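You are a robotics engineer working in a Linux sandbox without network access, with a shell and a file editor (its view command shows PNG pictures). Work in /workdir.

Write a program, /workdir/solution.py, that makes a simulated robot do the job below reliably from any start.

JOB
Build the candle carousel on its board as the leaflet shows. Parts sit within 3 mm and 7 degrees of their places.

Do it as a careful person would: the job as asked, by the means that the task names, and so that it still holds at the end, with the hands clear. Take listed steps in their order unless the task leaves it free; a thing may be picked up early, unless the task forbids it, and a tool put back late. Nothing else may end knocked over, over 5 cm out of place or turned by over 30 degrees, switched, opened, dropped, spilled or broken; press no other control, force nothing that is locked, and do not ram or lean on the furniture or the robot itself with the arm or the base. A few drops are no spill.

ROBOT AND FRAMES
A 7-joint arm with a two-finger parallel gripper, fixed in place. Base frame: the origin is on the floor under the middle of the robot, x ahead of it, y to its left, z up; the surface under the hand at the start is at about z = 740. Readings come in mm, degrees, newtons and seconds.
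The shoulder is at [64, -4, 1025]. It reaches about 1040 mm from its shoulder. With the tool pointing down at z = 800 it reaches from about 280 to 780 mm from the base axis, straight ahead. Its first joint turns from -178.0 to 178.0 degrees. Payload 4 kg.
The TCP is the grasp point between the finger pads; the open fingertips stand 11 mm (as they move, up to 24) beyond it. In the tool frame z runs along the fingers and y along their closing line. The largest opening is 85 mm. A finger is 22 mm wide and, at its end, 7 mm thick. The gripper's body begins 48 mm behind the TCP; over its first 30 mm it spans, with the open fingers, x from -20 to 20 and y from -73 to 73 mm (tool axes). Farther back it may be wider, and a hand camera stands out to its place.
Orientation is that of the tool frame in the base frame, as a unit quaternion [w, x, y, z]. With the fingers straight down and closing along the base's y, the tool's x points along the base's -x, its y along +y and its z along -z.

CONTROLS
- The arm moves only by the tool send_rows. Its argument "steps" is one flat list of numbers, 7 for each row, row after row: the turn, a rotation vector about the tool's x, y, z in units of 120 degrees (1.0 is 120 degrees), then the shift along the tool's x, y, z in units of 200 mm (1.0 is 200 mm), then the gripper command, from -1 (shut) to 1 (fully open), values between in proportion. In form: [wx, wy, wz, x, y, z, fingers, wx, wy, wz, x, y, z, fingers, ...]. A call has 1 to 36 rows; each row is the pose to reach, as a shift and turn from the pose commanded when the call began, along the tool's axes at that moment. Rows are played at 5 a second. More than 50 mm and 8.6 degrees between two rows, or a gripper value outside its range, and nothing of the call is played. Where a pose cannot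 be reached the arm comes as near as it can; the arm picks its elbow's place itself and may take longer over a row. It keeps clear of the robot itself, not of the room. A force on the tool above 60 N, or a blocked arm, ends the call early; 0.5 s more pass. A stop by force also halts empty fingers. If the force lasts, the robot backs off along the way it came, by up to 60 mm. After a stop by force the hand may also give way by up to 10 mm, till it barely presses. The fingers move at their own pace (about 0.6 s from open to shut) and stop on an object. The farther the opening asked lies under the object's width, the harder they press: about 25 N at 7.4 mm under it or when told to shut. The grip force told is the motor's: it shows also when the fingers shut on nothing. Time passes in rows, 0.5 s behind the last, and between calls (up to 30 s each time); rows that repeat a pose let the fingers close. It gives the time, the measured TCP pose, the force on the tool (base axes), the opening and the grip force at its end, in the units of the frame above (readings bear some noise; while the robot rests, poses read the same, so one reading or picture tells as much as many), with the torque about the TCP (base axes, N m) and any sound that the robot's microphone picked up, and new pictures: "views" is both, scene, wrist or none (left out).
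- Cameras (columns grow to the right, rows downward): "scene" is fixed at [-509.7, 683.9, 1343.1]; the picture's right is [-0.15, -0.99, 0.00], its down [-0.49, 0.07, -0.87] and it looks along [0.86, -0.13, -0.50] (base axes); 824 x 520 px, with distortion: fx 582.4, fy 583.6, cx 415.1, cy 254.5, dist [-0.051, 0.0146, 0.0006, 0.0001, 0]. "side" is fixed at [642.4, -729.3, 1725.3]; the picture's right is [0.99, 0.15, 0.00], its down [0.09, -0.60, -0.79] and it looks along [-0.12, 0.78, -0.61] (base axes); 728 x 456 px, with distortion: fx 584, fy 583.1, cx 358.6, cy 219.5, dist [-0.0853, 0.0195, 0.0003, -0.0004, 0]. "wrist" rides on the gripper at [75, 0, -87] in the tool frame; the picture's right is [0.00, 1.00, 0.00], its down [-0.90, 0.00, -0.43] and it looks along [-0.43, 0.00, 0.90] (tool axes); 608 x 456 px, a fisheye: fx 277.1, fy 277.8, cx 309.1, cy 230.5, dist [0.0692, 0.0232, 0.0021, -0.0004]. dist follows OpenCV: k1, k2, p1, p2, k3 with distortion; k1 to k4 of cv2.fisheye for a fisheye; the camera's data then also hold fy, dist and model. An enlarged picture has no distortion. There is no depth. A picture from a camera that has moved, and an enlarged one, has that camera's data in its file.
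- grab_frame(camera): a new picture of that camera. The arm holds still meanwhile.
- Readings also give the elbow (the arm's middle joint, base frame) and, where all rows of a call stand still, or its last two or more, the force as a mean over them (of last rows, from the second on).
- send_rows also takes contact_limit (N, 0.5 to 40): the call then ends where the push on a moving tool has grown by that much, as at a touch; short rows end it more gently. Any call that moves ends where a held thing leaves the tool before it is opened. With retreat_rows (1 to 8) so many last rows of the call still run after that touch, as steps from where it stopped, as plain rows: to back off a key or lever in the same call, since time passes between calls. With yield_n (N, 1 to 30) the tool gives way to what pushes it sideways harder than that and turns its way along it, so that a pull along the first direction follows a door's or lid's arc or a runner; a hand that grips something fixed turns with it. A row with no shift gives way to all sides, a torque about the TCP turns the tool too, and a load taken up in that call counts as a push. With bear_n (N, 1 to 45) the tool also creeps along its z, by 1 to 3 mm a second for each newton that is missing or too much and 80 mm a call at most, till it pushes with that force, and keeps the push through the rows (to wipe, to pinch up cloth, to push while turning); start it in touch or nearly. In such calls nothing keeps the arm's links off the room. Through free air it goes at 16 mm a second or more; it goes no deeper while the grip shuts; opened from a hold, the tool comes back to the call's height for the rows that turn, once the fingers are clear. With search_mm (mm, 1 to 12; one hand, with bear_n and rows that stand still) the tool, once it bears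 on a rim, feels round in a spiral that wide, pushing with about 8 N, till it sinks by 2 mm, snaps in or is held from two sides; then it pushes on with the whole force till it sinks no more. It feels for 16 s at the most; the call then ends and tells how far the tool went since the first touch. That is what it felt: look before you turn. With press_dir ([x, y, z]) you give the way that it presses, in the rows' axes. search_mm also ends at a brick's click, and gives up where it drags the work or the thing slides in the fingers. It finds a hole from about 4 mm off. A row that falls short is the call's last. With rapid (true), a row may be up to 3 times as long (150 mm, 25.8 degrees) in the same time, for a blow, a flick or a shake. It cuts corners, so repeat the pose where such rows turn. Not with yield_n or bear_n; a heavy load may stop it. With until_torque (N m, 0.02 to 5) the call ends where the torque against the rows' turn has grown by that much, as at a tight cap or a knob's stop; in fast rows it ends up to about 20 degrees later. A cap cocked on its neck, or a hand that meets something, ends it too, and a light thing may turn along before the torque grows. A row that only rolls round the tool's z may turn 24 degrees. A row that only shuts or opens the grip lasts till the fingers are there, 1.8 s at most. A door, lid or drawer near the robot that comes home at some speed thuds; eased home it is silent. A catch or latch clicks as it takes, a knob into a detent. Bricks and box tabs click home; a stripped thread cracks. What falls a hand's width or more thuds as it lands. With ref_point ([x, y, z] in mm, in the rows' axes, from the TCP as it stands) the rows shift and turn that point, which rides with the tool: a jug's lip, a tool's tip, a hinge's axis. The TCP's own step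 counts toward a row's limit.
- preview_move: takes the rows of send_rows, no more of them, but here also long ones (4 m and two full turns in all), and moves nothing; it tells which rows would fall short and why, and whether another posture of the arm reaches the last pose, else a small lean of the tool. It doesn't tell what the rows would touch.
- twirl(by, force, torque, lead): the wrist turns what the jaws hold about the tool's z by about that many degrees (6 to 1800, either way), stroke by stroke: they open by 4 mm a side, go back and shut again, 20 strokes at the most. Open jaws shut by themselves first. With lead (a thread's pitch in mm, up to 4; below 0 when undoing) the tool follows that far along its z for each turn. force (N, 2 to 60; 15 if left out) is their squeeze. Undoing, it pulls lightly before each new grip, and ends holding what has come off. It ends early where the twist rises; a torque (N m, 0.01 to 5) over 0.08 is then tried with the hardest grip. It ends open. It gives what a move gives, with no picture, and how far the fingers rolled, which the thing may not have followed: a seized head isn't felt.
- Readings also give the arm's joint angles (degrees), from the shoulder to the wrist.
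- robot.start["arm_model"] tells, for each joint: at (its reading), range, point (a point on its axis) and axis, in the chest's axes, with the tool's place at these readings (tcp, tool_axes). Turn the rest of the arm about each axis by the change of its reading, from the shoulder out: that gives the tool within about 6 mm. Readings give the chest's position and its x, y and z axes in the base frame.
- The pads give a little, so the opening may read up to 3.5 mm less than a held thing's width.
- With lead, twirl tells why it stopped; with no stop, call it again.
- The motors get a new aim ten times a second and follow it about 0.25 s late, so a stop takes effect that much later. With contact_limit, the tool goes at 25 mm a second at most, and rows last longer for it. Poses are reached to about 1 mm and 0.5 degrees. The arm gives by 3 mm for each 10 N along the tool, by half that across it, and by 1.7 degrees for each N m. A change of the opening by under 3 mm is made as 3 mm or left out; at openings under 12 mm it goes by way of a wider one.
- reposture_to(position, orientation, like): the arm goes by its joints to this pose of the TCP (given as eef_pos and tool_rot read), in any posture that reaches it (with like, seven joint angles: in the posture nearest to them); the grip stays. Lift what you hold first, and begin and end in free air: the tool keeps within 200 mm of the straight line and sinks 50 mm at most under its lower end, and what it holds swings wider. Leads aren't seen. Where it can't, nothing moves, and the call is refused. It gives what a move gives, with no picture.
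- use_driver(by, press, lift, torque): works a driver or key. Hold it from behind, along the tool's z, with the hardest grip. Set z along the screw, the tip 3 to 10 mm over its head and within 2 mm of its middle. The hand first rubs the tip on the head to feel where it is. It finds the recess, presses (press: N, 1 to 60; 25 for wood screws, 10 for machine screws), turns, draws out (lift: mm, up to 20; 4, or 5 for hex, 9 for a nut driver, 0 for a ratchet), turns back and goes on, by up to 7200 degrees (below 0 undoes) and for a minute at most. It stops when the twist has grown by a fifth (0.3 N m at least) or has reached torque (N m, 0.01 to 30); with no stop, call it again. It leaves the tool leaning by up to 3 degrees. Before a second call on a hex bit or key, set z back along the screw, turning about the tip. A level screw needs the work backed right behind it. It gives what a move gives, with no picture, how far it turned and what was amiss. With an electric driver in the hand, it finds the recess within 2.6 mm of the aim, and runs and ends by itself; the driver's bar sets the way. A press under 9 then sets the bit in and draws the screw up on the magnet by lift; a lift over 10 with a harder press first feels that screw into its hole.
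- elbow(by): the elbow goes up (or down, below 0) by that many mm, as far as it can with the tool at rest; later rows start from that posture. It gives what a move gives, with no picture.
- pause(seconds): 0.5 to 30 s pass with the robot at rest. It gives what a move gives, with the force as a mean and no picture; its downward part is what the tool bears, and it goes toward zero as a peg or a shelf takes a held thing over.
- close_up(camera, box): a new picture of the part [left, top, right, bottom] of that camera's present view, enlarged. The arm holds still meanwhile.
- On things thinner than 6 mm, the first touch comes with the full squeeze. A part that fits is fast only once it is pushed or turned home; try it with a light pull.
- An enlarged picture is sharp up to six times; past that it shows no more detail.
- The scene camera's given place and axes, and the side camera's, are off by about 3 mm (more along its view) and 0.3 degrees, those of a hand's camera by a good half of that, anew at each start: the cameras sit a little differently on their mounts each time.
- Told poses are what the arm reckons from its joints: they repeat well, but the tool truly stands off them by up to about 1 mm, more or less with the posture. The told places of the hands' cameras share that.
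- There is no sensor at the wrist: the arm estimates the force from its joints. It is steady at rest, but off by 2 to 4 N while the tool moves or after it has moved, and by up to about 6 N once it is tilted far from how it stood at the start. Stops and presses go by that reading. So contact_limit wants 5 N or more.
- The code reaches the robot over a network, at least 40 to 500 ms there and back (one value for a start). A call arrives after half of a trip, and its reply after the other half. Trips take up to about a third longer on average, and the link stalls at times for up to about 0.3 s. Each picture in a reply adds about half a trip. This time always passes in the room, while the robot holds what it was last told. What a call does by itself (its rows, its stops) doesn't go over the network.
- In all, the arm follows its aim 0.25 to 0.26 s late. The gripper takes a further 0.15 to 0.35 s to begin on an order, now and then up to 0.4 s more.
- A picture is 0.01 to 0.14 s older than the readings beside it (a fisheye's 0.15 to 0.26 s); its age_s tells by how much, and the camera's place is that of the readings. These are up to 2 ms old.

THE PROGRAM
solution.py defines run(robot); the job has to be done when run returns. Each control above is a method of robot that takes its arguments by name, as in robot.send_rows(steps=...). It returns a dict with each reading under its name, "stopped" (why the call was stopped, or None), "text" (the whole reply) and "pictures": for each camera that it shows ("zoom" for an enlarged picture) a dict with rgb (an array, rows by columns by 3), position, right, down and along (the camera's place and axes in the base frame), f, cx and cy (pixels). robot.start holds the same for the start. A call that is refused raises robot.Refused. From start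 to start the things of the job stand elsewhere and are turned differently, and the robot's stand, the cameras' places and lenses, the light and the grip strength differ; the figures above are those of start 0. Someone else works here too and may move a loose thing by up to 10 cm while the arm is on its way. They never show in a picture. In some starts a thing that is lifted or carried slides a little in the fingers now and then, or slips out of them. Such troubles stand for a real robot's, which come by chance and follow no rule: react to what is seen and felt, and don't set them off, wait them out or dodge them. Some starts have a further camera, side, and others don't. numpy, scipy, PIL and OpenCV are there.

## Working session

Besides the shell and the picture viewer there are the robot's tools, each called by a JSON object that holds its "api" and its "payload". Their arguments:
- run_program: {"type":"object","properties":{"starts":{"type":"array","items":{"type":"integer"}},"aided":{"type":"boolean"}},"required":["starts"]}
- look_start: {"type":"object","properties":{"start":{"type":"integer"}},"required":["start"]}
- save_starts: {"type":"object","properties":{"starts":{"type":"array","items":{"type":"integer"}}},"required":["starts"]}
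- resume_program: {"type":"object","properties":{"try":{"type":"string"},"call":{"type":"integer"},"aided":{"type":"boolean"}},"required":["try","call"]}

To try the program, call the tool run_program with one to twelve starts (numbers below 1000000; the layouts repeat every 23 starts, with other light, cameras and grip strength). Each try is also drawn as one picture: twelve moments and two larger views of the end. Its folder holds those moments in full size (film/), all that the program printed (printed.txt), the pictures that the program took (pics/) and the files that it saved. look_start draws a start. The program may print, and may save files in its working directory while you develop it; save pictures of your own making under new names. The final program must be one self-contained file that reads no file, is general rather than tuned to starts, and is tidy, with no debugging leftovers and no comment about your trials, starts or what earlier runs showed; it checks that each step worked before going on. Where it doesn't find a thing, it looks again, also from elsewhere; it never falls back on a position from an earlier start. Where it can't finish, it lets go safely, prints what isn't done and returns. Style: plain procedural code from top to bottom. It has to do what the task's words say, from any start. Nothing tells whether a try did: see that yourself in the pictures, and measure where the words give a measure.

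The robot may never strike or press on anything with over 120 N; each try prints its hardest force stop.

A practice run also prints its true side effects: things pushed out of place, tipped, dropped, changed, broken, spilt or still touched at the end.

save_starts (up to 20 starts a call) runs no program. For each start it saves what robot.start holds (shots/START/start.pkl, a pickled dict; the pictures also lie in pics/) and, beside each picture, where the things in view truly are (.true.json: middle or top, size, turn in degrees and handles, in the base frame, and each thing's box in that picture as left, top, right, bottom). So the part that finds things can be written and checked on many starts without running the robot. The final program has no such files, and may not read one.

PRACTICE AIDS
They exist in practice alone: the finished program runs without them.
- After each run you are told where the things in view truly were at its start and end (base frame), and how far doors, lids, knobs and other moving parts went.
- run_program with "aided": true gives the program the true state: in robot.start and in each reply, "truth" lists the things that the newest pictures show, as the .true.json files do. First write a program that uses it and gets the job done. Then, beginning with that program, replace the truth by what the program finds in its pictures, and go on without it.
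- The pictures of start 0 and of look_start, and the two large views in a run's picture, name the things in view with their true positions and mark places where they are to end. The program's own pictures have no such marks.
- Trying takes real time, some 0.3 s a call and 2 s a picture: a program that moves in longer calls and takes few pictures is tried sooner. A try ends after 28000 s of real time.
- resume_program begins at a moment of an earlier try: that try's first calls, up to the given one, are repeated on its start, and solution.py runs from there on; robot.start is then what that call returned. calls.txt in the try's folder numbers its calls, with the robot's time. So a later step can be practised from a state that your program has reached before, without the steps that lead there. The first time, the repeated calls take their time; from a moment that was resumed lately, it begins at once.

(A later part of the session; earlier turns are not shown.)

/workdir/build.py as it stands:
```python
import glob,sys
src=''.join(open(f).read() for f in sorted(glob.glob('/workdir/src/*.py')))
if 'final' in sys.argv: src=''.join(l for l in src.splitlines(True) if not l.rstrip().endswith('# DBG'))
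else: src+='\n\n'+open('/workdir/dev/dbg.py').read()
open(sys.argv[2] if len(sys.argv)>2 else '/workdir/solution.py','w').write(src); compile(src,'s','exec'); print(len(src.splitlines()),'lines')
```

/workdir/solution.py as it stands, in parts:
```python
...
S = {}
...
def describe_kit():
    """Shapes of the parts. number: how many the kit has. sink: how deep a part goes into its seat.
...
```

```bash
cd /workdir && cat src/g_look.py
```

```text
# ---------------------------------------------------------------- looking

def wide_view(reply=None):
    reply = reply or S["robot"].grab_frame(camera="wrist")
    return make_view(reply["pictures"]["wrist"], S["tool"], S["reading"]["opening"])


def close_view(points, margin=10):
    """An enlarged picture of the part of the hand camera's view that holds the points."""
    pixels = project(dict(S["lens"], told=S["tool"] @ S["eye"]), points)
    size = S["lens"]["size"]
    low, high = np.clip(pixels.min(0), 0, size), np.clip(pixels.max(0), 0, size)
    half = int(np.clip((high - low).max() * 0.54 + margin, 45, 200))
    middle = np.clip((low + high) / 2, half + 1, size - half - 1).astype(int)
    reply = S["robot"].close_up(camera="wrist", box=[int(v) for v in (*(middle - half), *(middle + half))])
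    return make_view(reply["pictures"]["zoom"], S["tool"], S["reading"]["opening"])


def around(point, radius):
    return lambda points: np.linalg.norm((points - point)[:, :2], axis=1) < radius


def on_table(points):
    x, y, _ = on_board(points).T
    return (np.abs(x - 20) < 500) & (y > -215) & (y < 340)


def sight_base(view):
    """A rough pose of the base, from a view with the hand above the table."""
    level = S["table"] - TABLE_TOP + BOARD_TOP
    found = detect(S["kinds"]["base"], [view], [], around(S["tool"][:3, 3], 420), level, lambda points: level - 30)
    return found[0]["T"] if found and found[0]["score"] > 0.6 else None


def align_readings(views):
    """Finds the camera's told place on the tool, and by how much the tool's readings stand off the camera's."""
    A = np.vstack([np.c_[v["tool"][:3, :3], np.eye(3, 2)] for v in views])
    x = np.linalg.lstsq(A, np.concatenate([v["told"][:3, 3] - v["tool"][:3, 3] for v in views]), rcond=None)[0]
    turns = Rotation.from_matrix([v["tool"][:3, :3].T @ v["told"][:3, :3] for v in views])
    S["eye"], S["offset"] = pose(turns.mean().as_matrix(), x[:3]), np.r_[x[3:], 0]
    S["aim"], S["tool"] = moved(S["aim"], S["offset"]), moved(S["tool"], S["offset"])
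    log("eye", x)  # DBG


def find_base():
    """Finds the base, and with it the board and the true place of the hand camera."""
    home, kind = S["aim"], S["kinds"]["base"]
    T = sight_base(S["lens"])
    for swivel, roll in ((0, 150), (-25, 0), (25, 0), (-50, 0), (50, 0)):
        if T is None:
            tool = turn("z", swivel) @ home @ turn("z", roll)
            play(paced(sweep(S["aim"], tool), 45) + [tool] * 2)
            T = sight_base(wide_view())
    if T is None:
        raise Trouble("the base was not found")
    top = np.r_[T[:2, 3], S["table"] - TABLE_TOP]
    outward, views = heading(top - S["arm"]["shoulder"]), []
    for roll, tilt in ((150, 0), (90, 20), (0, 0), (-90, 20)):
        tool = shift(*top) @ turn("z", outward + roll) @ turn("y", -tilt) @ turn("x", 180) @ shift(-15, 0, -185)
        play(paced(sweep(S["aim"], tool), 45) + [tool] * 3)
        views.append(close_view(apply(T, kind["shape"]["corners"]), 14))
    align_readings(views + [S["lens"]])
    T = fit(kind, shift(*top) @ turn("z", heading(T[:3, 0])), views, (), 9, (9, 9, 9, 0.1, 0.1, 5), 1.0)[0]
    T = turned_to_marks(kind, T, views)
    base = dict(kind=kind, T=T if T[:3, 1] @ (top - S["arm"]["shoulder"]) > 0 else T @ turn("z", 180), seat=None)
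    share = calibrate(base, views)
    log("base", base["T"][:3, 3], heading(base["T"][:3, 0]), share, S["mount"][:3, 3], np.degrees(rotvec(S["mount"][:3, :3])))  # DBG
    keep("base", views, [base])  # DBG
    if share < 0.3:
        raise Trouble("the base could not be measured")
    S["base"], S["board"], S["things"] = base, base["T"], [base, dict(kind=S["kinds"]["racks"], T=base["T"], seat=None)]
    board = apply(base["T"], np.vstack([circle(r, BOARD_TOP) for r in (112, 125)]))
    pixels = [project(v, board[in_sight(v, board)]).astype(int) for v in views]
    grey = np.median(np.vstack([v["levels"][0][p[:, 1], p[:, 0]] for v, p in zip(views, pixels)]), axis=0)
    S["grey"] = np.float32(180 * np.clip(grey / grey.mean(), 0.92, 1.08))


def find_leaflet(views):
    """Points on the leaflet, which leans away from its lower edge on the table behind the board."""
    grid = np.stack(np.meshgrid(np.arange(-650, 450, 5.0), np.arange(175, 400, 5.0), [TABLE_TOP]), -1)[:, :, 0]
    points = apply(S["board"], grid.reshape(-1, 3))
    votes = np.zeros(len(points))
    for view in views:
        seen = np.flatnonzero(in_sight(view, points))
        seen = seen[~behind_things(view, points[seen], loose())]
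        paper = read_map(view, METAL, project(view, points[seen])) * read_map(view, WHITE, project(view, points[seen]))
        votes[seen] += np.where(paper > 0.35, 1, -read_map(view, BLUE, project(view, points[seen])))
    paper = cv2.morphologyEx(np.uint8(votes > 0).reshape(grid.shape[:2]), cv2.MORPH_CLOSE, np.ones((7, 7)))
    paper = cv2.morphologyEx(paper, cv2.MORPH_OPEN, np.ones((6, 12)))
    edge = grid[paper.argmax(0), np.arange(paper.shape[1])][paper.any(0)]
    return apply(S["board"], (edge[:, None] + np.outer(np.arange(0, 285, 6), [0, 0.42, 1])).reshape(-1, 3))


def in_racks(kind):
    """Poses at which a part may stand in its rack."""
    B = S["board"]
    return {"post": [B @ shift(x, 116, -9) for x in (170, 235, 300)],
            "vane": [B @ shift(-125.7 - 46 * k, 35, -1.5) @ turn("z", 90) @ turn("y", 2) for k in range(6)]}.get(kind["name"], [])


def lacking(kind):
    return kind["number"] - sum(t["kind"] is kind for t in S["things"])


def add_found(kind, views, allowed, any_way, guesses=(), least=0.55, level=BOARD_TOP):
    """Looks in the views for parts of a kind that are not known yet."""
    if lacking(kind):
        found = detect(kind, views, S["things"], allowed, S["board"][2, 3] + level, ground, guesses, any_way)
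        found = [t for t in found if t["score"] > least]
        log("found", kind["name"], any_way, [(on_board(middle_of(t)).round(), round(t["score"], 2)) for t in found])  # DBG
        S["things"] += found[:lacking(kind)]


def survey():
    """Looks over the whole work place, from other places than the last time, and lists the loose parts."""
    B, views, rows = S["board"], [], ((-90, 150), (-135, 200), (-40, 110))[S["surveys"] % 3]
    S["surveys"] += 1
    S["things"] = [t for t in others(*[t for t in loose() if t["score"] < 0.7])]
    places = [(x, rows[0]) for x in (390, 210, 30, -150, -330)] + [(x, rows[1]) for x in (-330, -150, 30, 210, 390)]
    for x, y in places + [(280, rows[1] + 90)]:
        point = apply(B, [x, y, BOARD_TOP])
        try:
            travel(viewpoint(point[None], 330, lean=17.0 * (y > 0), least=B[2, 3] + 175), views="wrist")
            views.append(wide_view(S["reading"]))
        except Trouble as trouble:
            print("No view of one part of the table:", trouble)
    kinds = [k for k in S["kinds"].values() if "holds" in k]
    for kind in kinds:
        add_found(kind, views, on_table, False, in_racks(kind), 0.66)
    for kind in kinds:
        add_found(kind, views, on_table, True, least=0.45)
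    S["room"] = find_leaflet(views)
    keep("survey", views, S["things"])  # DBG


def search_near(kind, point):
    """Looks for a missing part round the place where it was last, also on top of what is built."""
    point, views = np.r_[point[:2], ground(point)], []
    for _ in range(3):
        travel(viewpoint(point[None], 290, [camera(v)[:3, 3] for v in views], lean=25.0), views="wrist")
        views.append(wide_view(S["reading"]))
    keep_track(views)
    add_found(kind, views, around(point, 300), True)
    tops = [on_board(cloud_of(t))[:, 2].max() for t in S["things"] if t["seat"] and t["kind"]["name"] in ("tealight", "beam", "vane")]
    for level in np.unique(np.round(np.divide(tops, 30)) * 30):
        add_found(kind, views, around(S["board"][:3, 3], 130), True, level=level)
    keep("search", views, S["things"])  # DBG
    if lacking(kind):
        survey()


def lose(thing):
    """Strikes a part off the list and notes where to look for it."""
    S["things"] = others(thing)
    S["lost"].append((thing["kind"], middle_of(thing)))


def keep_track(views):
    """Follows the loose parts that the views show in other places than before."""
    for thing in loose():
        near, known = best_views(views, middle_of(thing)), S["things"]
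        if near and filled(thing["kind"], thing["T"], near, others(thing)) < 0.3:
            S["things"] = others(thing)
            add_found(thing["kind"], views, around(middle_of(thing), 160), True, [thing["T"]], 0.66)
            log("not in its place", thing["kind"]["name"], on_board(middle_of(thing)), len(S["things"]) - len(known))  # DBG
            if len(S["things"]) < len(known):
                S["things"] = known


def rivals(thing, views):
    """Poses that a part's pose is easily mistaken for."""
    kind, T = thing["kind"], thing["T"]
    if kind["name"] == "tealight":
        top = apply(T, [0, 0, 18])
        sights = [unit(camera(v)[:3, 3] - top) for v in views]
        ups = [2 * (T[:3, 2] @ d) * d - T[:3, 2] for d in sights] + [UP]
        return [pose(swing(UP, up), top - 18 * up) for up in ups]
    about = shift(*kind["shape"]["middle"])
    turns = {"vane": [turn("x", a) for a in range(40, 360, 40)], "post": [turn("x", 180)]}.get(kind["name"], [])
    return [T @ about @ R @ inverse(about) for R in turns]


def inspect(thing):
    """Measures a loose part from two sides. Gives the close views; raises where it is not there."""
    kind, points = thing["kind"], cloud_of(thing)
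    close, wide = [], []
    for count in range(3):
        eyes = [camera(v)[:3, 3] for v in close]
        travel(viewpoint(points, 160 + kind["shape"]["radius"], eyes, thing, 17.0), views="wrist")
        wide.append(wide_view(S["reading"]))
        close.append(close_view(points, 22))
        if count == 0:
            continue
        best = judged(kind, thing["T"], close, others(thing), 8.0)
        for T in rivals(best if best["score"] > 0.3 else thing, close) if best["score"] < 0.85 else []:
            best = max(best, judged(kind, T, close, others(thing), 8.0), key=lambda t: t["score"])
        best["T"], share = fit(kind, best["T"], close, others(thing), 2.0)
        log("inspect", kind["name"], on_board(middle_of(best)), "tilt", angle(best["T"][:3, 2], UP), "score", best["score"], share, "moved", gap(kind, thing["T"], best["T"]))  # DBG
        keep("inspect", close, others(thing) + [best])  # DBG
        if best["score"] > 0.72 or best["score"] < 0.3:
            break
    if best["score"] > 0.55:
        thing.update(T=best["T"], score=best["score"])
        known, S["held"] = S["held"], thing
        keep_track(wide)
        S["held"] = known
        return close
    lose(thing)
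    keep_track(wide)
    add_found(kind, wide, around(middle_of(thing), 160), True)
    keep("lost", wide, S["things"])  # DBG
    raise Trouble(f"the {kind['name']} is not where it was seen")


def hand_empty():
    return S["reading"]["opening"] < 2.0 or S["reading"]["grasp_force"] < 2.0


def check_hold():
    if hand_empty():
        raise Trouble(f"the {S['held']['kind']['name']} has slipped out of the fingers")


def measure_held():
    """Measures how the part sits in the fingers, where it may have slid down or turned between the
    pads. False where that can't be made out."""
    check_hold()
    kind = S["held"]["kind"]
    view = close_view(apply(S["tool"] @ S["grip"], kind["cloud"]), 14)
    if "squeeze" in kind:
        edges = kind["shape"]["edges"].copy()
        edges[:, 1] *= min(1.0, (S["reading"]["opening"] + 0.2) / S["hold"])
        kind = dict(kind, shape=dict(kind["shape"], edges=edges))
    level = turn("y", np.degrees(np.arctan2(S["tool"][2, 0], -S["tool"][2, 2])))
    own = dict(view, told=level @ S["eye"], tool=level)
    pads = shift(0, 0, tip_reach(S["hold"]) - 6)
    slides = [shift(x, 0, z) @ level for x, z in ((0, 0), (0, 0), (0, 6), (5, 2), (-5, 2), (0, 12))]
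    slides += [level @ pads @ turn("y", a) @ inverse(pads) for a in (-10, 10, -22, 22, -40, 40)]
    best = (0.0, S["grip"])
    for k, slide in enumerate(slides):
        swings = 1.5 if kind["shape"]["radius"] > 50 else 0.3
        reach, give = (4.0, (0.6, 1, 2.5, 1, 3, 1)) if k else (3.0, (0.15, 1, 1.5, swings, swings, swings))
        T, share = fit(kind, slide @ S["grip"], [own], (), reach, give, 0.05, about=(level @ pads)[:3, 3])
        T, share = fit(kind, T, [own], (), 1.0, (0.4, 0.4, 0.8, 1, 1.5, 1), 0.05, about=(level @ pads)[:3, 3])
        score = share * min(filled(kind, T, [own]) / 0.7, 1) - 0.08 * (k > 0)
        best = max(best, (score, inverse(level) @ T, k), key=lambda b: b[0])
        if best[0] > 0.72:
            break
    log("held", kind["name"], "score", best[0], best[2:], "tip moved", best[1][:3, 3] - S["grip"][:3, 3], np.degrees(rotvec(best[1][:3, :3] @ S["grip"][:3, :3].T)))  # DBG
    keep("held", [view], [dict(kind=kind, T=view["told"] @ inverse(S["eye"]) @ best[1], score=best[0])])  # DBG
    if best[0] > 0.4:
        S["grip"] = best[1]
    return best[0] > 0.4
```

```bash
cd /workdir && cat src/h_act.py
```

```text
# ---------------------------------------------------------------- the seats

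def list_seats():
    """The places of the parts in the leaflet's order, each relative to the part that carries it.
    pins: the seats whose parts can't be taken out while this one is filled."""
    seats = []

    def add(name, on, T, pins=()):
        seats.append(dict(kind=S["kinds"][name], on=on, T=T, pins=[on, *pins], thing=None, goes=0))
        return seats[-1]
    for x, y in ((50, 50), (-50, 50), (-50, -50), (50, -50)):
        add("tealight", None, shift(x, y, -6))
    turntable = add("turntable", None, shift(0, 0, -10) @ turn("z", 30))
    for a in (0, 120, 240):
        add("tree", turntable, turn("z", a) @ shift(30.8, 0, 17))
    beam = add("beam", None, shift(0, 0, 115), [add("post", None, shift(x, 0, -13)) for x in (66, -66)])
    hub = add("hub", add("spindle", beam, shift(0, 0, -97), [turntable]), shift(0, 0, 148))
    for a in (0, 180, 60, 240, 120, 300):
        add("vane", hub, turn("z", a) @ shift(21, 0, 16))
    return seats


def drawn_at(seat):
    """The part's pose as the leaflet shows it."""
    return (drawn_at(seat["on"]) if seat["on"] else S["base"]["T"]) @ seat["T"]


def carrier(seat):
    return seat["on"]["thing"] if seat["on"] else S["base"]


def goal_of(seat):
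    """The part's pose on its carrier as that really stands."""
    if carrier(seat) is None:
        return drawn_at(seat)
    T = carrier(seat)["T"] @ seat["T"]
    if seat["kind"]["name"] == "hub":
        T = alike(S["kinds"]["spindle"], T, drawn_at(seat))
    return T


def alike(kind, T, wanted):
    """Of the poses that look the same as T, the one nearest to the wanted."""
    if not kind["count"]:
        return T @ turn("z", heading((inverse(T) @ wanted)[:3, 0]))
    return min(T @ likenesses(kind), key=lambda A: apart(A, wanted)[1])


def riders_of(thing):
    return [seat["thing"] for seat in S["seats"] if seat["thing"] and carrier(seat) is thing]


def stand_at(thing, T):
    """Notes a new pose of a built-in part, and of all that it carries."""
    for rider in riders_of(thing):
        stand_at(rider, T @ inverse(thing["T"]) @ rider["T"])
    thing["T"] = T


def built_in(*but):
    return [t for t in others(*but) if t["seat"] or t is S["held"]]


def measure_turn(thing, views, but):
    """Fits how the turntable or the hub is turned, going by its holes and by the parts that stand in them."""
    kind, T = thing["kind"], thing["T"]
    seats = [s for s in S["seats"] if carrier(s) is thing and s is not but]
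    riders = [s for s in seats if s["thing"]]
    cover = built_in(thing, *[s["thing"] for s in riders])
    whole = dict(shape=mounted(kind["shape"], [(s["kind"]["shape"], s["T"]) for s in riders]))

    def turned(T):
        return fit(whole, T, views, cover, 4.0, (0.2, 0.2, 0.1, 0.1, 0.1, 5), 0.2, 700, about=T[:3, 3])
    T, share = turned(T if riders else turned_to_marks(kind, T, views, cover))
    if riders and (share < 0.4 or (len(views) > 2 and but is None)):
        span = 180 if len(views) > 1 else 24
        best = max((turned(T @ turn("z", a)) for a in range(-span, span + 1, 12)), key=lambda result: result[1])
        log("   scanned", share, best[1], heading((inverse(T) @ best[0])[:3, 0]))  # DBG
        T, share = best if best[1] > share + 0.06 else (T, share)
    log("   turn share", share, "by", heading((inverse(thing["T"]) @ T)[:3, 0]))  # DBG
    if share > 0.3:
        stand_at(thing, thing["T"] @ turn("z", heading((inverse(thing["T"]) @ T)[:3, 0])))


def measure_built(thing, views, but=None):
    """Fits a part that carries others, since it may have turned or shifted; the part in the seat
    named last is not relied on. Gives the share of the outline that fits."""
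    kind, before = thing["kind"], thing["T"]
    give = np.array({"base": (1, 1, 0.3, 0.01, 0.01, 1), "spindle": (1, 1, 0.3, 0.6, 0.6, 0.1),
                     "beam": (1, 1, 0.3, 0.1, 0.1, 1)}.get(kind["name"], (1, 1, 0.2, 0.5, 0.5, 0.01)))
    T, share = fit(kind, before, views, built_in(thing), 3.0, give, 0.1, 260)
    if share < 0.55:
        T, share = max((T, share), fit(kind, before, views, built_in(thing), 10.0, give * [5, 5, 1, 1, 1, 3], 0.1, 260),
                       key=lambda result: result[1])
    if kind["count"] > 2 and share > 0.25:
        stand_at(thing, T)
        measure_turn(thing, views, but)
        T, share = fit(kind, thing["T"], views, built_in(thing), 1.5, give, 0.1, 400)
    log("built", kind["name"], "share", share, "moved", T[:3, 3] - before[:3, 3], np.degrees(rotvec(T[:3, :3] @ before[:3, :3].T)), "yaw", heading((inverse(S["board"]) @ T)[:3, 0]), "at", on_board(T[:3, 3]), "tilt", angle(T[:3, 2], UP))  # DBG
    keep("built", views, built_in(thing) + [dict(kind=kind, T=T, score=share)])  # DBG
    stand_at(thing, T if share > 0.4 else before)
    return share


def seen_seated(seat, views):
    """Fits the part in its seat. Gives its pose, and a word for what the views show:
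    right, wrong, gone or unclear."""
    kind, thing = seat["kind"], seat["thing"]
    if seat["on"] and seat["on"]["kind"]["count"] > 2:
        measure_built(carrier(seat), views, seat)
    if kind["count"] > 2:
        measure_built(thing, views, seat)
    T, share = fit(kind, thing["T"], views, others(thing), 4.0, (2, 2, 2, 4, 4, 4), 0.4)
    goal, point = alike(kind, goal_of(seat), T), kind["shape"]["middle"] * (kind["name"] != "vane")
    off, tilt = apply(T, point) - apply(goal, point), angle(T[:3, 2], goal[:3, 2])
    painted, sway = filled(kind, T, views, others(thing)), 12 if kind["name"] in ("beam", "spindle", "hub") else 4
    log("seated", kind["name"], "share", share, "painted", painted, "off", off, "tilt", tilt, "yaw", heading((inverse(drawn_at(seat)) @ T)[:3, 0]))  # DBG
    keep("seated", views, others(thing) + [dict(kind=kind, T=T, score=share)])  # DBG
    if share * min(painted / 0.7, 1) > 0.5:
        return T, "right" if np.hypot(*off[:2]) < sway and abs(off[2]) < 3 and tilt < 6.5 else "wrong"
    return T, "unclear" if painted > 0.55 else "gone"


def check_seat(seat, views):
    """Looks at a part in its seat, from more sides while in doubt; frees the seat where it is not in."""
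    thing, kind, close = seat["thing"], seat["kind"], views * (len(views) == 1)
    points = cloud_of(thing)
    T, word = seen_seated(seat, views)
    if any(s["thing"] and any(pinned is seat for pinned in s["pins"]) for s in S["seats"]):
        return True
    while word != "right" and len(close) < 3:
        travel(viewpoint(points, 160 + kind["shape"]["radius"], [camera(v)[:3, 3] for v in close], thing, 40.0))
        close.append(close_view(points, 16))
        T, word = seen_seated(seat, close)
    if word == "unclear":
        found = max((judged(kind, A, close, others(thing), 10.0) for A in [T] + rivals(thing, close)), key=lambda t: t["score"])
        if found["score"] > 0.7 and gap(kind, found["T"], thing["T"]) > 8:
            T, word = found["T"], "wrong"
    if word in ("wrong", "gone"):
        seat["thing"] = None
        thing.update(seat=None, T=T, score=0.6)
    if word == "gone":
        lose(thing)
    return seat["thing"] is not None


# ---------------------------------------------------------------- taking and setting down

def let_go(width):
    """Opens the fingers and draws them back."""
    thing = S["held"]
    if thing:
        thing["T"], S["held"] = S["tool"] @ S["grip"], None
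    set_fingers(width, 3)
    move(S["aim"] @ shift(0, 0, -BACK), 10, rest=2)


def grasp(thing, plan, views):
    """Shuts the fingers on the part as planned, after a last look. Gives the part's pose in the tool's frame."""
    kind, width = thing["kind"], plan["width"]
    held_at = inverse(thing["T"]) @ plan["tool"]
    log("plan", kind["name"], plan["cost"], plan["parts"], "spare", plan["spare"], "tilts", angle(plan["tool"][:3, 2], -UP), angle(plan["place"][:3, 2], -UP), "tcp in part", plan["G"][:3, 3])  # DBG
    S["width"] = width + plan["spare"]
    S["shunned"].append(plan["tool"])
    travel(plan["tool"] @ shift(0, 0, -BACK))
    view = close_view(cloud_of(thing), 14)
    painted = filled(kind, thing["T"], [view], others(thing))
    T, share = fit(kind, thing["T"], views + [view], others(thing), 2.5)
    T, share = fit(kind, T, [view], others(thing), 1.5, (0.5, 0.5, 0.3, 0.3, 0.3, 0.5), 0.1)
    log("last look", kind["name"], "painted", painted, "share", share, "moved", gap(kind, thing["T"], T))  # DBG
    keep("last", [view], others(thing) + [dict(kind=kind, T=T, score=share)])  # DBG
    if share < 0.4 or (painted < 0.5 and share < 0.7):
        raise Trouble(f"the {kind['name']} is not seen where it was")
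    stand_at(thing, T)
    start, there = S["aim"], T @ held_at
    move(aim_for(there @ shift(0, 0, 8 - BACK)), 8, rest=1)
    if not move(aim_for(there), 5, rest=1, contact_limit=10) and apart(S["tool"], there)[0] > 2.0:
        move(start, 8)
        raise Trouble(f"the hand met something at the {kind['name']}")
    set_fingers(width - kind.get("squeeze", width), 3)
    if hand_empty() or not -4.0 < S["reading"]["opening"] - width < 3.0:
        let_go(width + plan["spare"] + 4)
        raise Trouble(f"the fingers missed the {kind['name']}")
    S["shunned"].pop()
    return moved(inverse(plan["G"]), (inverse(S["tool"]) @ there)[:3, 3] * [1, 0, 1])


def pick(thing, plan, views):
    """Takes the part as planned and lifts it clear."""
    S["grip"] = grasp(thing, plan, views)
    S["held"], S["hold"], S["came from"] = thing, plan["width"], thing["T"]
    if not move(moved(S["aim"], 30 * UP), 6, rest=2):
        check_hold()
        raise Trouble(f"the {thing['kind']['name']} could not be lifted")
    measure_held()


def drag(thing):
    """Draws a part that the fingers can't get round a little way toward open ground."""
    plan = plan_drag(thing)
    if plan is None:
        raise Trouble(f"the hand can't get at the {thing['kind']['name']}")
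    T, way = plan
    log("drag", thing["kind"]["name"], on_board(T[:3, 3]), way @ S["board"][:3, :3], "tilt", angle(T[:3, 2], -UP))  # DBG
    S["width"] = 0.0
    travel(moved(T, 20 * UP))
    move(aim_for(moved(T, 5 * UP)), 5, rest=1)
    move(moved(S["aim"], -8 * UP), 1.5, rest=1, contact_limit=6)
    move(moved(S["aim"], (S["tool"][2, 3] - S["aim"][2, 3] - 1.5) * UP), 2, rest=1)
    move(moved(S["aim"], way), 3, rest=1, contact_limit=20)
    move(moved(S["aim"], 22 * UP), 5, rest=1)
    thing["T"] = moved(thing["T"], 0.6 * way)


def place_for(targets, rise):
    """The best of the targets for the part as it is held: the part's pose and the spare opening."""
    poses, extra = spread_out(S["held"]["kind"], targets)
    near, grip = obstacles(others(S["held"]), *[T[:3, 3] for T, _ in targets]), dict(G=inverse(S["grip"]), width=S["hold"])
    stand = best_stand(S["held"]["kind"], grip, poses, extra, near, rise, PLACE_TILT + 8)
    return stand and (poses[stand[1]], stand[2])


def tool_with(T, height=0.0):
    """The tool pose that puts the held part so high over the pose T."""
    return moved(T, height * UP) @ inverse(S["grip"])


def height_over(T):
    return (S["tool"] @ S["grip"])[2, 3] - T[2, 3]


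def line_up(T, heights):
    """Goes down in steps, each of which trims the held part's place over the pose T."""
    for height in heights:
        move(aim_for(tool_with(T, height)), 4, rest=2)
        log("   lined up", (S["tool"] @ S["grip"])[:2, 3] - T[:2, 3])  # DBG


def lower(T, height, speed, limit):
    """Goes straight down till the held part stands that high over T or meets something."""
    free = move(moved(S["aim"], (height - height_over(T)) * UP), speed, rest=1, contact_limit=limit)
    check_hold()
    return free


def lay_down(targets):
    """Lays the held part down at one of the targets."""
    place = place_for(targets, 30.0) if targets else None
    if not place:
        return False
    T, spare = place
    travel(tool_with(T, 25))
    measure_held()
    line_up(T, [20])
    if not (lower(T, 5, 4, 9.0) and lower(T, -0.5, 1.5, 6.0)) and height_over(T) > 4:
        S["blocked"].append(apply(T, S["held"]["kind"]["cloud"]))
        move(moved(S["aim"], 30 * UP), 8, rest=1)
        raise Trouble(f"something lies where the {S['held']['kind']['name']} was to be laid")
    log("laid", S["held"]["kind"]["name"], height_over(T))  # DBG
    let_go(S["hold"] + spare)
    return True


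def hover_over(seat):
    """Brings the held part over its seat and measures both. Gives the part's goal and the spare opening."""
    kind = seat["kind"]
    height = kind["sink"] + {"tree": 36.0, "vane": 24.0}.get(kind["name"], 15.0)
    for _ in range(3):
        place = place_for([(goal_of(seat), 0.0)], height)
        if not place:
            raise Trouble(f"no room to set the {kind['name']} in as it is held")
        planned, spare = place
        hover = tool_with(planned, height)
        aside = moved(hover, -42 * unit((hover[:3, :3] @ S["eye"][:3, 3]) * [1, 1, 0]))
        travel(aside if kind["name"] == "hub" else hover)
        check_hold()
        S["held"]["T"] = S["tool"] @ S["grip"]
        if measure_built(carrier(seat), [close_view(cloud_of(carrier(seat)), 16)]) < 0.4:
            S["unsure"] = True
        goal = alike(kind, goal_of(seat), planned)
        if gap(kind, goal, planned) < 8:
            break
    if kind["name"] == "hub":
        move(hover, 12, rest=2)
    if not measure_held():
        raise Trouble(f"the {kind['name']} sits badly in the fingers")
    return alike(kind, goal, S["tool"] @ S["grip"]), spare


def press_in(seat, goal, aside, limit):
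    """Lowers the held part into its seat, so far aside of it (along and across the hand). True when it is home."""
    sink, across = seat["kind"]["sink"], unit(S["tool"][:3, 1] * [1, 1, 0])
    goal = moved(goal, aside[0] * np.cross(across, UP) + aside[1] * across)
    line_up(goal, [sink + 9, sink + 3])
    if sink < 50 or (lower(goal, sink - 8, 1.5, limit) and lower(goal, 30, 5, limit)):
        lower(goal, -2, 1.5, limit)
    log("insert", seat["kind"]["name"], aside, "height", height_over(goal), "force", S["reading"]["wrist_force"], "side", ((S["tool"] @ S["grip"])[:2, 3] - goal[:2, 3]))  # DBG
    if height_over(goal) < 2.0:
        return True
    move(moved(S["aim"], (sink + 15 - height_over(goal)) * UP), 5, rest=2)
    return False


def insert(seat):
    """Sets the held part into its seat, lets go of it and checks it."""
    thing, kind = S["held"], seat["kind"]
    for aside, limit in (((0, 0), 10), ((0, 0), 16), ((1.8, 0), 12), ((-1.8, 0), 12), ((0, 1.8), 12), ((0, -1.8), 12)):
        goal, spare = hover_over(seat)
        if press_in(seat, goal, aside, limit):
            break
    else:
        raise Trouble(f"the {kind['name']} does not go into its seat")
    let_go(S["hold"] + spare)
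    thing["seat"], seat["thing"] = seat, thing
    thing["T"] = alike(kind, goal_of(seat), drawn_at(seat))
    points = np.vstack([cloud_of(t) for t in [thing] + [carrier(seat)] * (kind["name"] in ("tree", "vane"))])
    if not check_seat(seat, [close_view(points, 16)]):
        S["unsure"] = True
        raise Trouble(f"the {kind['name']} does not sit right")
    S["unsure"] |= all(s["thing"] for s in S["seats"])


def off_true(seat):
    """By what turn about its axis and by what shift the turntable or the hub would come to the leaflet's pose."""
    T = seat["thing"]["T"]
    wanted = alike(seat["kind"], drawn_at(seat), T)
    return wrap(heading(wanted[:3, 0]) - heading(T[:3, 0])), (wanted[:3, 3] - T[:3, 3]) * [1, 1, 0]


def crooked():
    """The seats of the turntable and the hub, where these need setting straight."""
    sway = 2.0 if all(s["thing"] for s in S["seats"]) else 4.0
    return [s for s in S["seats"] if s["thing"] and s["kind"]["count"] > 2 and s["goes"] < 8
            and (abs(off_true(s)[0]) > 3.5 or np.linalg.norm(off_true(s)[1]) > sway)]


def straighten(seat):
    """Turns and shifts the turntable or the hub to the leaflet's pose, holding it or a part that stands in it."""
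    thing, views = seat["thing"], []
    for _ in range(2):
        travel(viewpoint(cloud_of(thing), 220, [camera(v)[:3, 3] for v in views], thing, 25.0))
        views.append(close_view(cloud_of(thing), 30))
    measure_built(thing, views)
    if not any(s is seat for s in crooked()):
        return
    (degrees, by), centre = off_true(seat), thing["T"][:3, 3]
    log("straighten", thing["kind"]["name"], degrees, by)  # DBG
    steps = [shift(*(centre + share * by)) @ turn("z", share * degrees) @ shift(*-centre) for share in np.linspace(0, 1, 9)]
    near = obstacles(others(thing, *riders_of(thing)), centre)
    for handle in [thing] + riders_of(thing):
        plan = plan_move(handle, [(handle["T"], 0.0)], others(handle))
        if plan and all(ease(D @ plan["tool"]) > 0 and room_at(D @ plan["tool"], load_of(plan["width"], spare=plan["spare"]), near) > 2
                        for D in steps):
            grasp(handle, plan, views)
            play(paced([D @ S["aim"] for D in steps], 2.0, 3.0) + [steps[-1] @ S["aim"]] * 2, contact_limit=15)
            let_go(plan["width"] + plan["spare"])
            stand_at(thing, steps[-1] @ thing["T"])
            S["unsure"] = True
            return
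    raise Trouble(f"no grip to set the {thing['kind']['name']} straight")


def free_seats(kind):
    return [seat for seat in S["seats"] if seat["kind"] is kind and not seat["thing"]]


def goals_for(kind):
    """The goals (pose, cost) of the free seats for a kind of part; the first comes cheapest."""
    return [(goal_of(seat), 2.0 * (k > 0)) for k, seat in enumerate(free_seats(kind))]


def shift_part(thing, views):
    """Lays a part down elsewhere, where it is out of the way and can be taken for its seat."""
    for targets in ways_on(thing) if can_take(thing, others(thing)) else []:
        plan = plan_move(thing, targets, others(thing))
        if plan:
            pick(thing, plan, views)
            if not lay_down(targets):
                raise Trouble(f"no room to lay the {thing['kind']['name']} down")
            return True
    return False


def work_on(seat):
    """One step toward filling a seat: finding a part, clearing the way, turning the part or setting it in.
    Parts near the base come first, since the carousel grows over them."""
    kind = seat["kind"]
    if not loose(kind):
        survey()
        return
    thing = min(loose(kind), key=lambda t: (t["tries"] // 3, bool(in_the_way(kind, t["T"], t)), t["score"] < 0.55,
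                                            kind["name"] == "tree" and t["T"][2, 2] > 0.7,
                                            np.linalg.norm(on_board(middle_of(t))[:2])))
    thing["tries"] += 1
    cover = in_the_way(kind, thing["T"], thing) + in_the_way(kind, goal_of(seat), thing)
    if cover and shift_part(cover[0], inspect(cover[0])):
        return
    views = inspect(thing)
    goals = [(T, cost + 30.0 * bool(cost and in_the_way(kind, T, thing))) for T, cost in goals_for(kind)]
    plan = plan_move(thing, goals, others(thing), kind["sink"] + 15.0)
    if plan:
        pick(thing, plan, views)
        insert(free_seats(kind)[plan["target"]])
    elif not shift_part(thing, views):
        near = sorted((cKDTree(cloud_of(t)).query(middle_of(thing))[0], k, t) for k, t in enumerate(loose()) if t is not thing)
        near = [t for distance, _, t in near if distance < 130] * (not can_take(thing, others(thing)))
        near = [t for t in near if can_take(thing, others(thing, t))] or near * can_take(thing, others(thing, *near))
        if not any(shift_part(t, inspect(t)) for t in near):
            drag(thing)


def recover():
    """After trouble: notes a lost part, or lays down the one that is still held."""
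    thing = S["held"]
    thing["T"] = S["tool"] @ S["grip"]
    if hand_empty():
        S["held"], S["unsure"] = None, True
        lose(thing)
        set_fingers(40)
        return
    as_held = [pose(thing["T"][:3, :3])]
    if not (lay_down(free_places(thing) + [(S["came from"], 2.0)]) or lay_down(free_places(thing, as_held))):
        raise Trouble(f"no place to lay the {thing['kind']['name']} down")


def give_up_hold():
    """Lowers what is held till it rests on something, and lets go."""
    move(moved(S["aim"], (TABLE_TOP + S["board"][2, 3] - S["tool"][2, 3]) * UP), 4, contact_limit=6)
    let_go(S["hold"] + 8)
    S["unsure"] = True


def review():
    """Looks at all that is built from three sides and frees the seats whose parts are not in."""
    S["unsure"] = False
    built = [seat for seat in S["seats"] if seat["thing"]]
    points, views = np.vstack([cloud_of(S["base"])] + [cloud_of(seat["thing"]) for seat in built]), []
    for _ in range(3 * bool(built)):
        travel(viewpoint(points, 200 + 0.7 * np.ptp(points[:, 2]), [camera(v)[:3, 3] for v in views], lean=45.0))
        views.append(close_view(points))
    for thing in [S["base"]] * bool(built) + [seat["thing"] for seat in built if seat["kind"]["count"] > 2]:
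        measure_built(thing, views)
    for seat in reversed(built):
        check_seat(seat, views)


def build():
    """Fills the seats in their order. Stops at a seat that takes too many goes."""
    failures = 0
    for _ in range(250):
        seat = next((s for s in S["seats"] if not s["thing"]), None)
        try:
            if S["held"]:
                recover() if failures < 3 or hand_empty() else give_up_hold()
            elif S["lost"]:
                kind, point = S["lost"].pop()
                if lacking(kind):
                    search_near(kind, point)
            elif S["unsure"]:
                review()
            elif crooked():
                seat = crooked()[0]
                seat["goes"] += 1
                straighten(seat)
            elif seat is None or seat["goes"] >= 16:
                return
            else:
                seat["goes"] += 1
                log("=== seat", seat["kind"]["name"], "go", seat["goes"], "t", S["reading"]["time"], "cpu", time.process_time())  # DBG
                work_on(seat)
        except (Trouble, S["robot"].Refused) as trouble:
            print(f"At {S['reading']['time']:.0f} s: {trouble}.")
            log("TROUBLE", trouble)  # DBG
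            S["troubles"] = S.get("troubles", 0) + 1  # DBG
            if S["troubles"] >= MOST_TROUBLES: return  # DBG
        failures = failures + 1 if S["held"] else 0


def prepare(robot):
    S.clear()
    S.update(robot=robot, mount=np.eye(4), grey=np.float32([180] * 3), width=85.0, held=None, table=740.0,
             offset=np.zeros(3), room=np.zeros((0, 3)), lost=[], blocked=[], shunned=[], surveys=0, unsure=False)
    take_reading(robot.start)
    S["aim"], S["lens"] = S["tool"], wide_view(robot.start)
    S["eye"] = inverse(S["tool"]) @ S["lens"]["told"]
    corners = np.array([(x * BOARD[0], y * BOARD[1], BOARD_TOP) for x, y in ((1, 1), (-1, 1), (-1, -1), (1, -1))])
    S["rim"] = np.vstack([line_points(a, b, 4.0) for a, b in zip(corners, np.roll(corners, 1, axis=0))])
    learn_arm()
    describe_kit()
    S["seats"] = list_seats()


def run(robot):
    prepare(robot)
    try:
        find_base()
        survey()
        if any(lacking(seat["kind"]) for seat in S["seats"]):
            survey()
        build()
        travel(viewpoint(S["board"][None, :3, 3], 450, least=S["board"][2, 3] + 300))
    except Trouble as trouble:
        print(f"Stopped: {trouble}.")
    missing = [seat["kind"]["name"] for seat in S["seats"] if not seat["thing"]]
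    print("Not done: " + ", ".join(missing) if missing else "The carousel is built.")
```

```bash
cd /workdir && cat dev/state.py dev/t_held.py dev/show.py dev/lg2; python build.py; python - <<'E'
import solution as s, numpy as np
s.describe_kit()
k=s.S['kinds']['vane']
for r in k['rests']:
    u=r[2,:3]; print(u.round(2), round(np.degrees(np.arctan2(u[1],u[2]))), round(np.degrees(np.arcsin(u[0]))))
for n,k in s.S['kinds'].items(): print(n,[r[2,:3].round(2).tolist() for r in k['rests']])
E
ls runs | tail -30
```

```text
exec(open('/workdir/dev/show.py').read().split("if __name__")[0])
for f in ('e_arm','f_plan','g_look','h_act'): exec(compile(open(f'/workdir/src/{f}.py').read(),f,'exec'))
exec(open('/workdir/dev/why.py').read())
def keep(*a): pass
def restore(run,i):
    D=load(run,i)
    corners = np.array([(x * BOARD[0], y * BOARD[1], BOARD_TOP) for x, y in ((1, 1), (-1, 1), (-1, -1), (1, -1))])
    S.update(board=D['base'],room=D['room'],arm=D['arm'],eye=D['eye'],aim=D['aim'],tool=D['aim'],grip=D['grip'],held=None,things=D['things'],width=40.,reading=dict(opening=40.),lost=[],blocked=[],shunned=[],surveys=0,unsure=False,
      rim=np.vstack([line_points(a, b, 4.0) for a, b in zip(corners, np.roll(corners, 1, axis=0))]))
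    S['base']=next((t for t in D['things'] if t['name']=='base'),None); S['seats']=list_seats()
    return D
def reseat(tol=12):
    """assigns the restored seated things to seats (by nearest pose)"""
    for t in S['things']:
        if t['name']=='base' : t['seat']=None
    for seat in S['seats']:
        if carrier(seat) is None: continue
        g=goal_of(seat); c=[t for t in S['things'] if t['kind'] is seat['kind'] and t['seat'] is None and np.linalg.norm(t['T'][:3,3]-g[:3,3])<tol]
        if c: seat['thing']=c[0]; c[0]['seat']=seat
# offline re-run of measure_held on kept views: t_held.py name run...
exec(open('/workdir/dev/state.py').read())
W=dict(tealight=37.8,tree=22.6,turntable=20,post=17,beam=24,spindle=8,hub=18,vane=10)
for run in sys.argv[2:]:
    run,_,ids=run.partition(':')
    for f in sorted(glob.glob(f'runs/{run}/keep/*_held.pkl')):
        i=int(f.split('/')[-1][:3])
        if ids and str(i) not in ids.split(','): continue
        if pickle.load(open(f,'rb'))['things'][0]['name']!=sys.argv[1]: continue
        D=restore(run,i); v=D['views'][0]; t=D['things'][0]
        S['held']=t; S['tool']=v['tool']; close_view=lambda *a:v; VERB[0]=1
        S['reading']=dict(opening=v['opening'],grasp_force=20); S['hold']=W[t['name']]
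        print(run[4:],i,'was',round(t['score'],2),end=' '); measure_held()
# usage: show.py run idx... -> v/s.png
import sys,glob
exec(open('/workdir/dev/lib.py').read())
np.set_printoptions(suppress=True,precision=2,linewidth=250)
def kit():
    import os
    describe_kit(); return S['kinds']
K=kit()
def load(run,i):
    D=pickle.load(open(glob.glob(f'/workdir/runs/{run}/keep/{int(i):03d}_*')[0],'rb'))
    S['mount'],S['grey']=D['mount'],D['grey']
    vs=[]
    for v in D['views']:
        v=dict(v,levels=[cv2.imdecode(v['jpg'],1)],maps={})
        for _ in range(3): v['levels'].append(cv2.pyrDown(v['levels'][-1]))
        vs.append(v)
    D['views']=vs; D['things']=[dict(t,kind=K[t['name']],seat=None,tries=0) for t in D['things']]
    return D
if __name__=='__main__' and sys.argv[0].endswith('show.py'):
    ims=[]; run=sys.argv[1]; f=1; cols=3
    for a in sys.argv[2:]:
        if a.startswith('f='): f=float(a[2:]); continue
        if a.startswith('c='): cols=int(a[2:]); continue
        if '_start' in a: run=a; continue
        raw=a.endswith('r'); D=load(run,a.rstrip('r'))
        for v in D['views']:
            im=draw(v,[] if raw else [t for t in D['things'] if t['name']!='racks'])
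            cv2.putText(im,f"{run[4:]} {a} {D['tag']}",(4,14),0,.5,(0,255,255),1,cv2.LINE_AA); ims.append(im)
    sheet(ims,'/workdir/v/s.png',min(cols,len(ims)),f)
#!/bin/bash
# lg2 RUN: lg without the routine lines
/workdir/dev/lg $1 | awk '
/turn share|scanned/ {next}
/^last look/ && $7>0.7 && $5>0.7 {next}
/^seated/ && $4>0.7 && $6>0.6 && $2!="hub" {next}
/^built/ && $4>0.7 && $2!="hub" {next}
{print}' | cut -c1-165
2081 lines
[1. 0. 0.] 0 90
[0.14 0.97 0.2 ] 78 8
[ 0.13 -0.86 -0.5 ] -120 8
[ 0.1  -0.97  0.2 ] -78 6
[0.   0.52 0.85] 31 0
[-0.    0.21 -0.98] 168 0
[ 0.   -0.88  0.48] -61 0
[-0.07  0.41 -0.91] 155 -4
[-0.13 -0.64  0.76] -40 -8
base [[0.0, 0.0, 1.0]]
racks [[0.0, 0.0, 1.0]]
hub [[1.0, 0.0, 0.0], [0.78, 0.0, -0.63], [-0.0, -0.0, 1.0]]
post [[1.0, 0.0, 0.0], [-0.0, -0.0, 1.0], [0.0, 0.0, -1.0]]
tealight [[1.0, 0.0, 0.0], [-0.0, -0.0, 1.0], [0.0, 0.0, -1.0]]
tree [[-0.0, -0.0, 1.0], [0.99, 0.0, -0.11]]
turntable [[1.0, 0.0, 0.0], [0.53, 0.0, -0.85], [-0.0, -0.0, 1.0], [0.0, 0.0, -1.0]]
beam [[1.0, 0.0, 0.0], [0.0, 1.0, 0.0], [-0.0, -0.0, 1.0]]
spindle [[0.99, 0.0, 0.11]]
vane [[1.0, 0.0, 0.0], [0.14, 0.97, 0.2], [0.13, -0.86, -0.5], [0.1, -0.97, 0.2], [0.0, 0.52, 0.85], [-0.0, 0.21, -0.98], [0.0, -0.88, 0.48], [-0.07, 0.41, -0.91], [-0.13, -0.64, 0.76]]
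006_start7
006_start8
007_start0
007_start1
008_start0
008_start2
008_start5
008_start7
009_start0
009_start2
009_start5
009_start7
010_start0
010_start1
010_start2
010_start5
011_start0
011_start1
011_start11
011_start3
011_start5
011_start7
012_start0
012_start1
012_start2
012_start3
012_start4
012_start6
012_start8
012_start9
```

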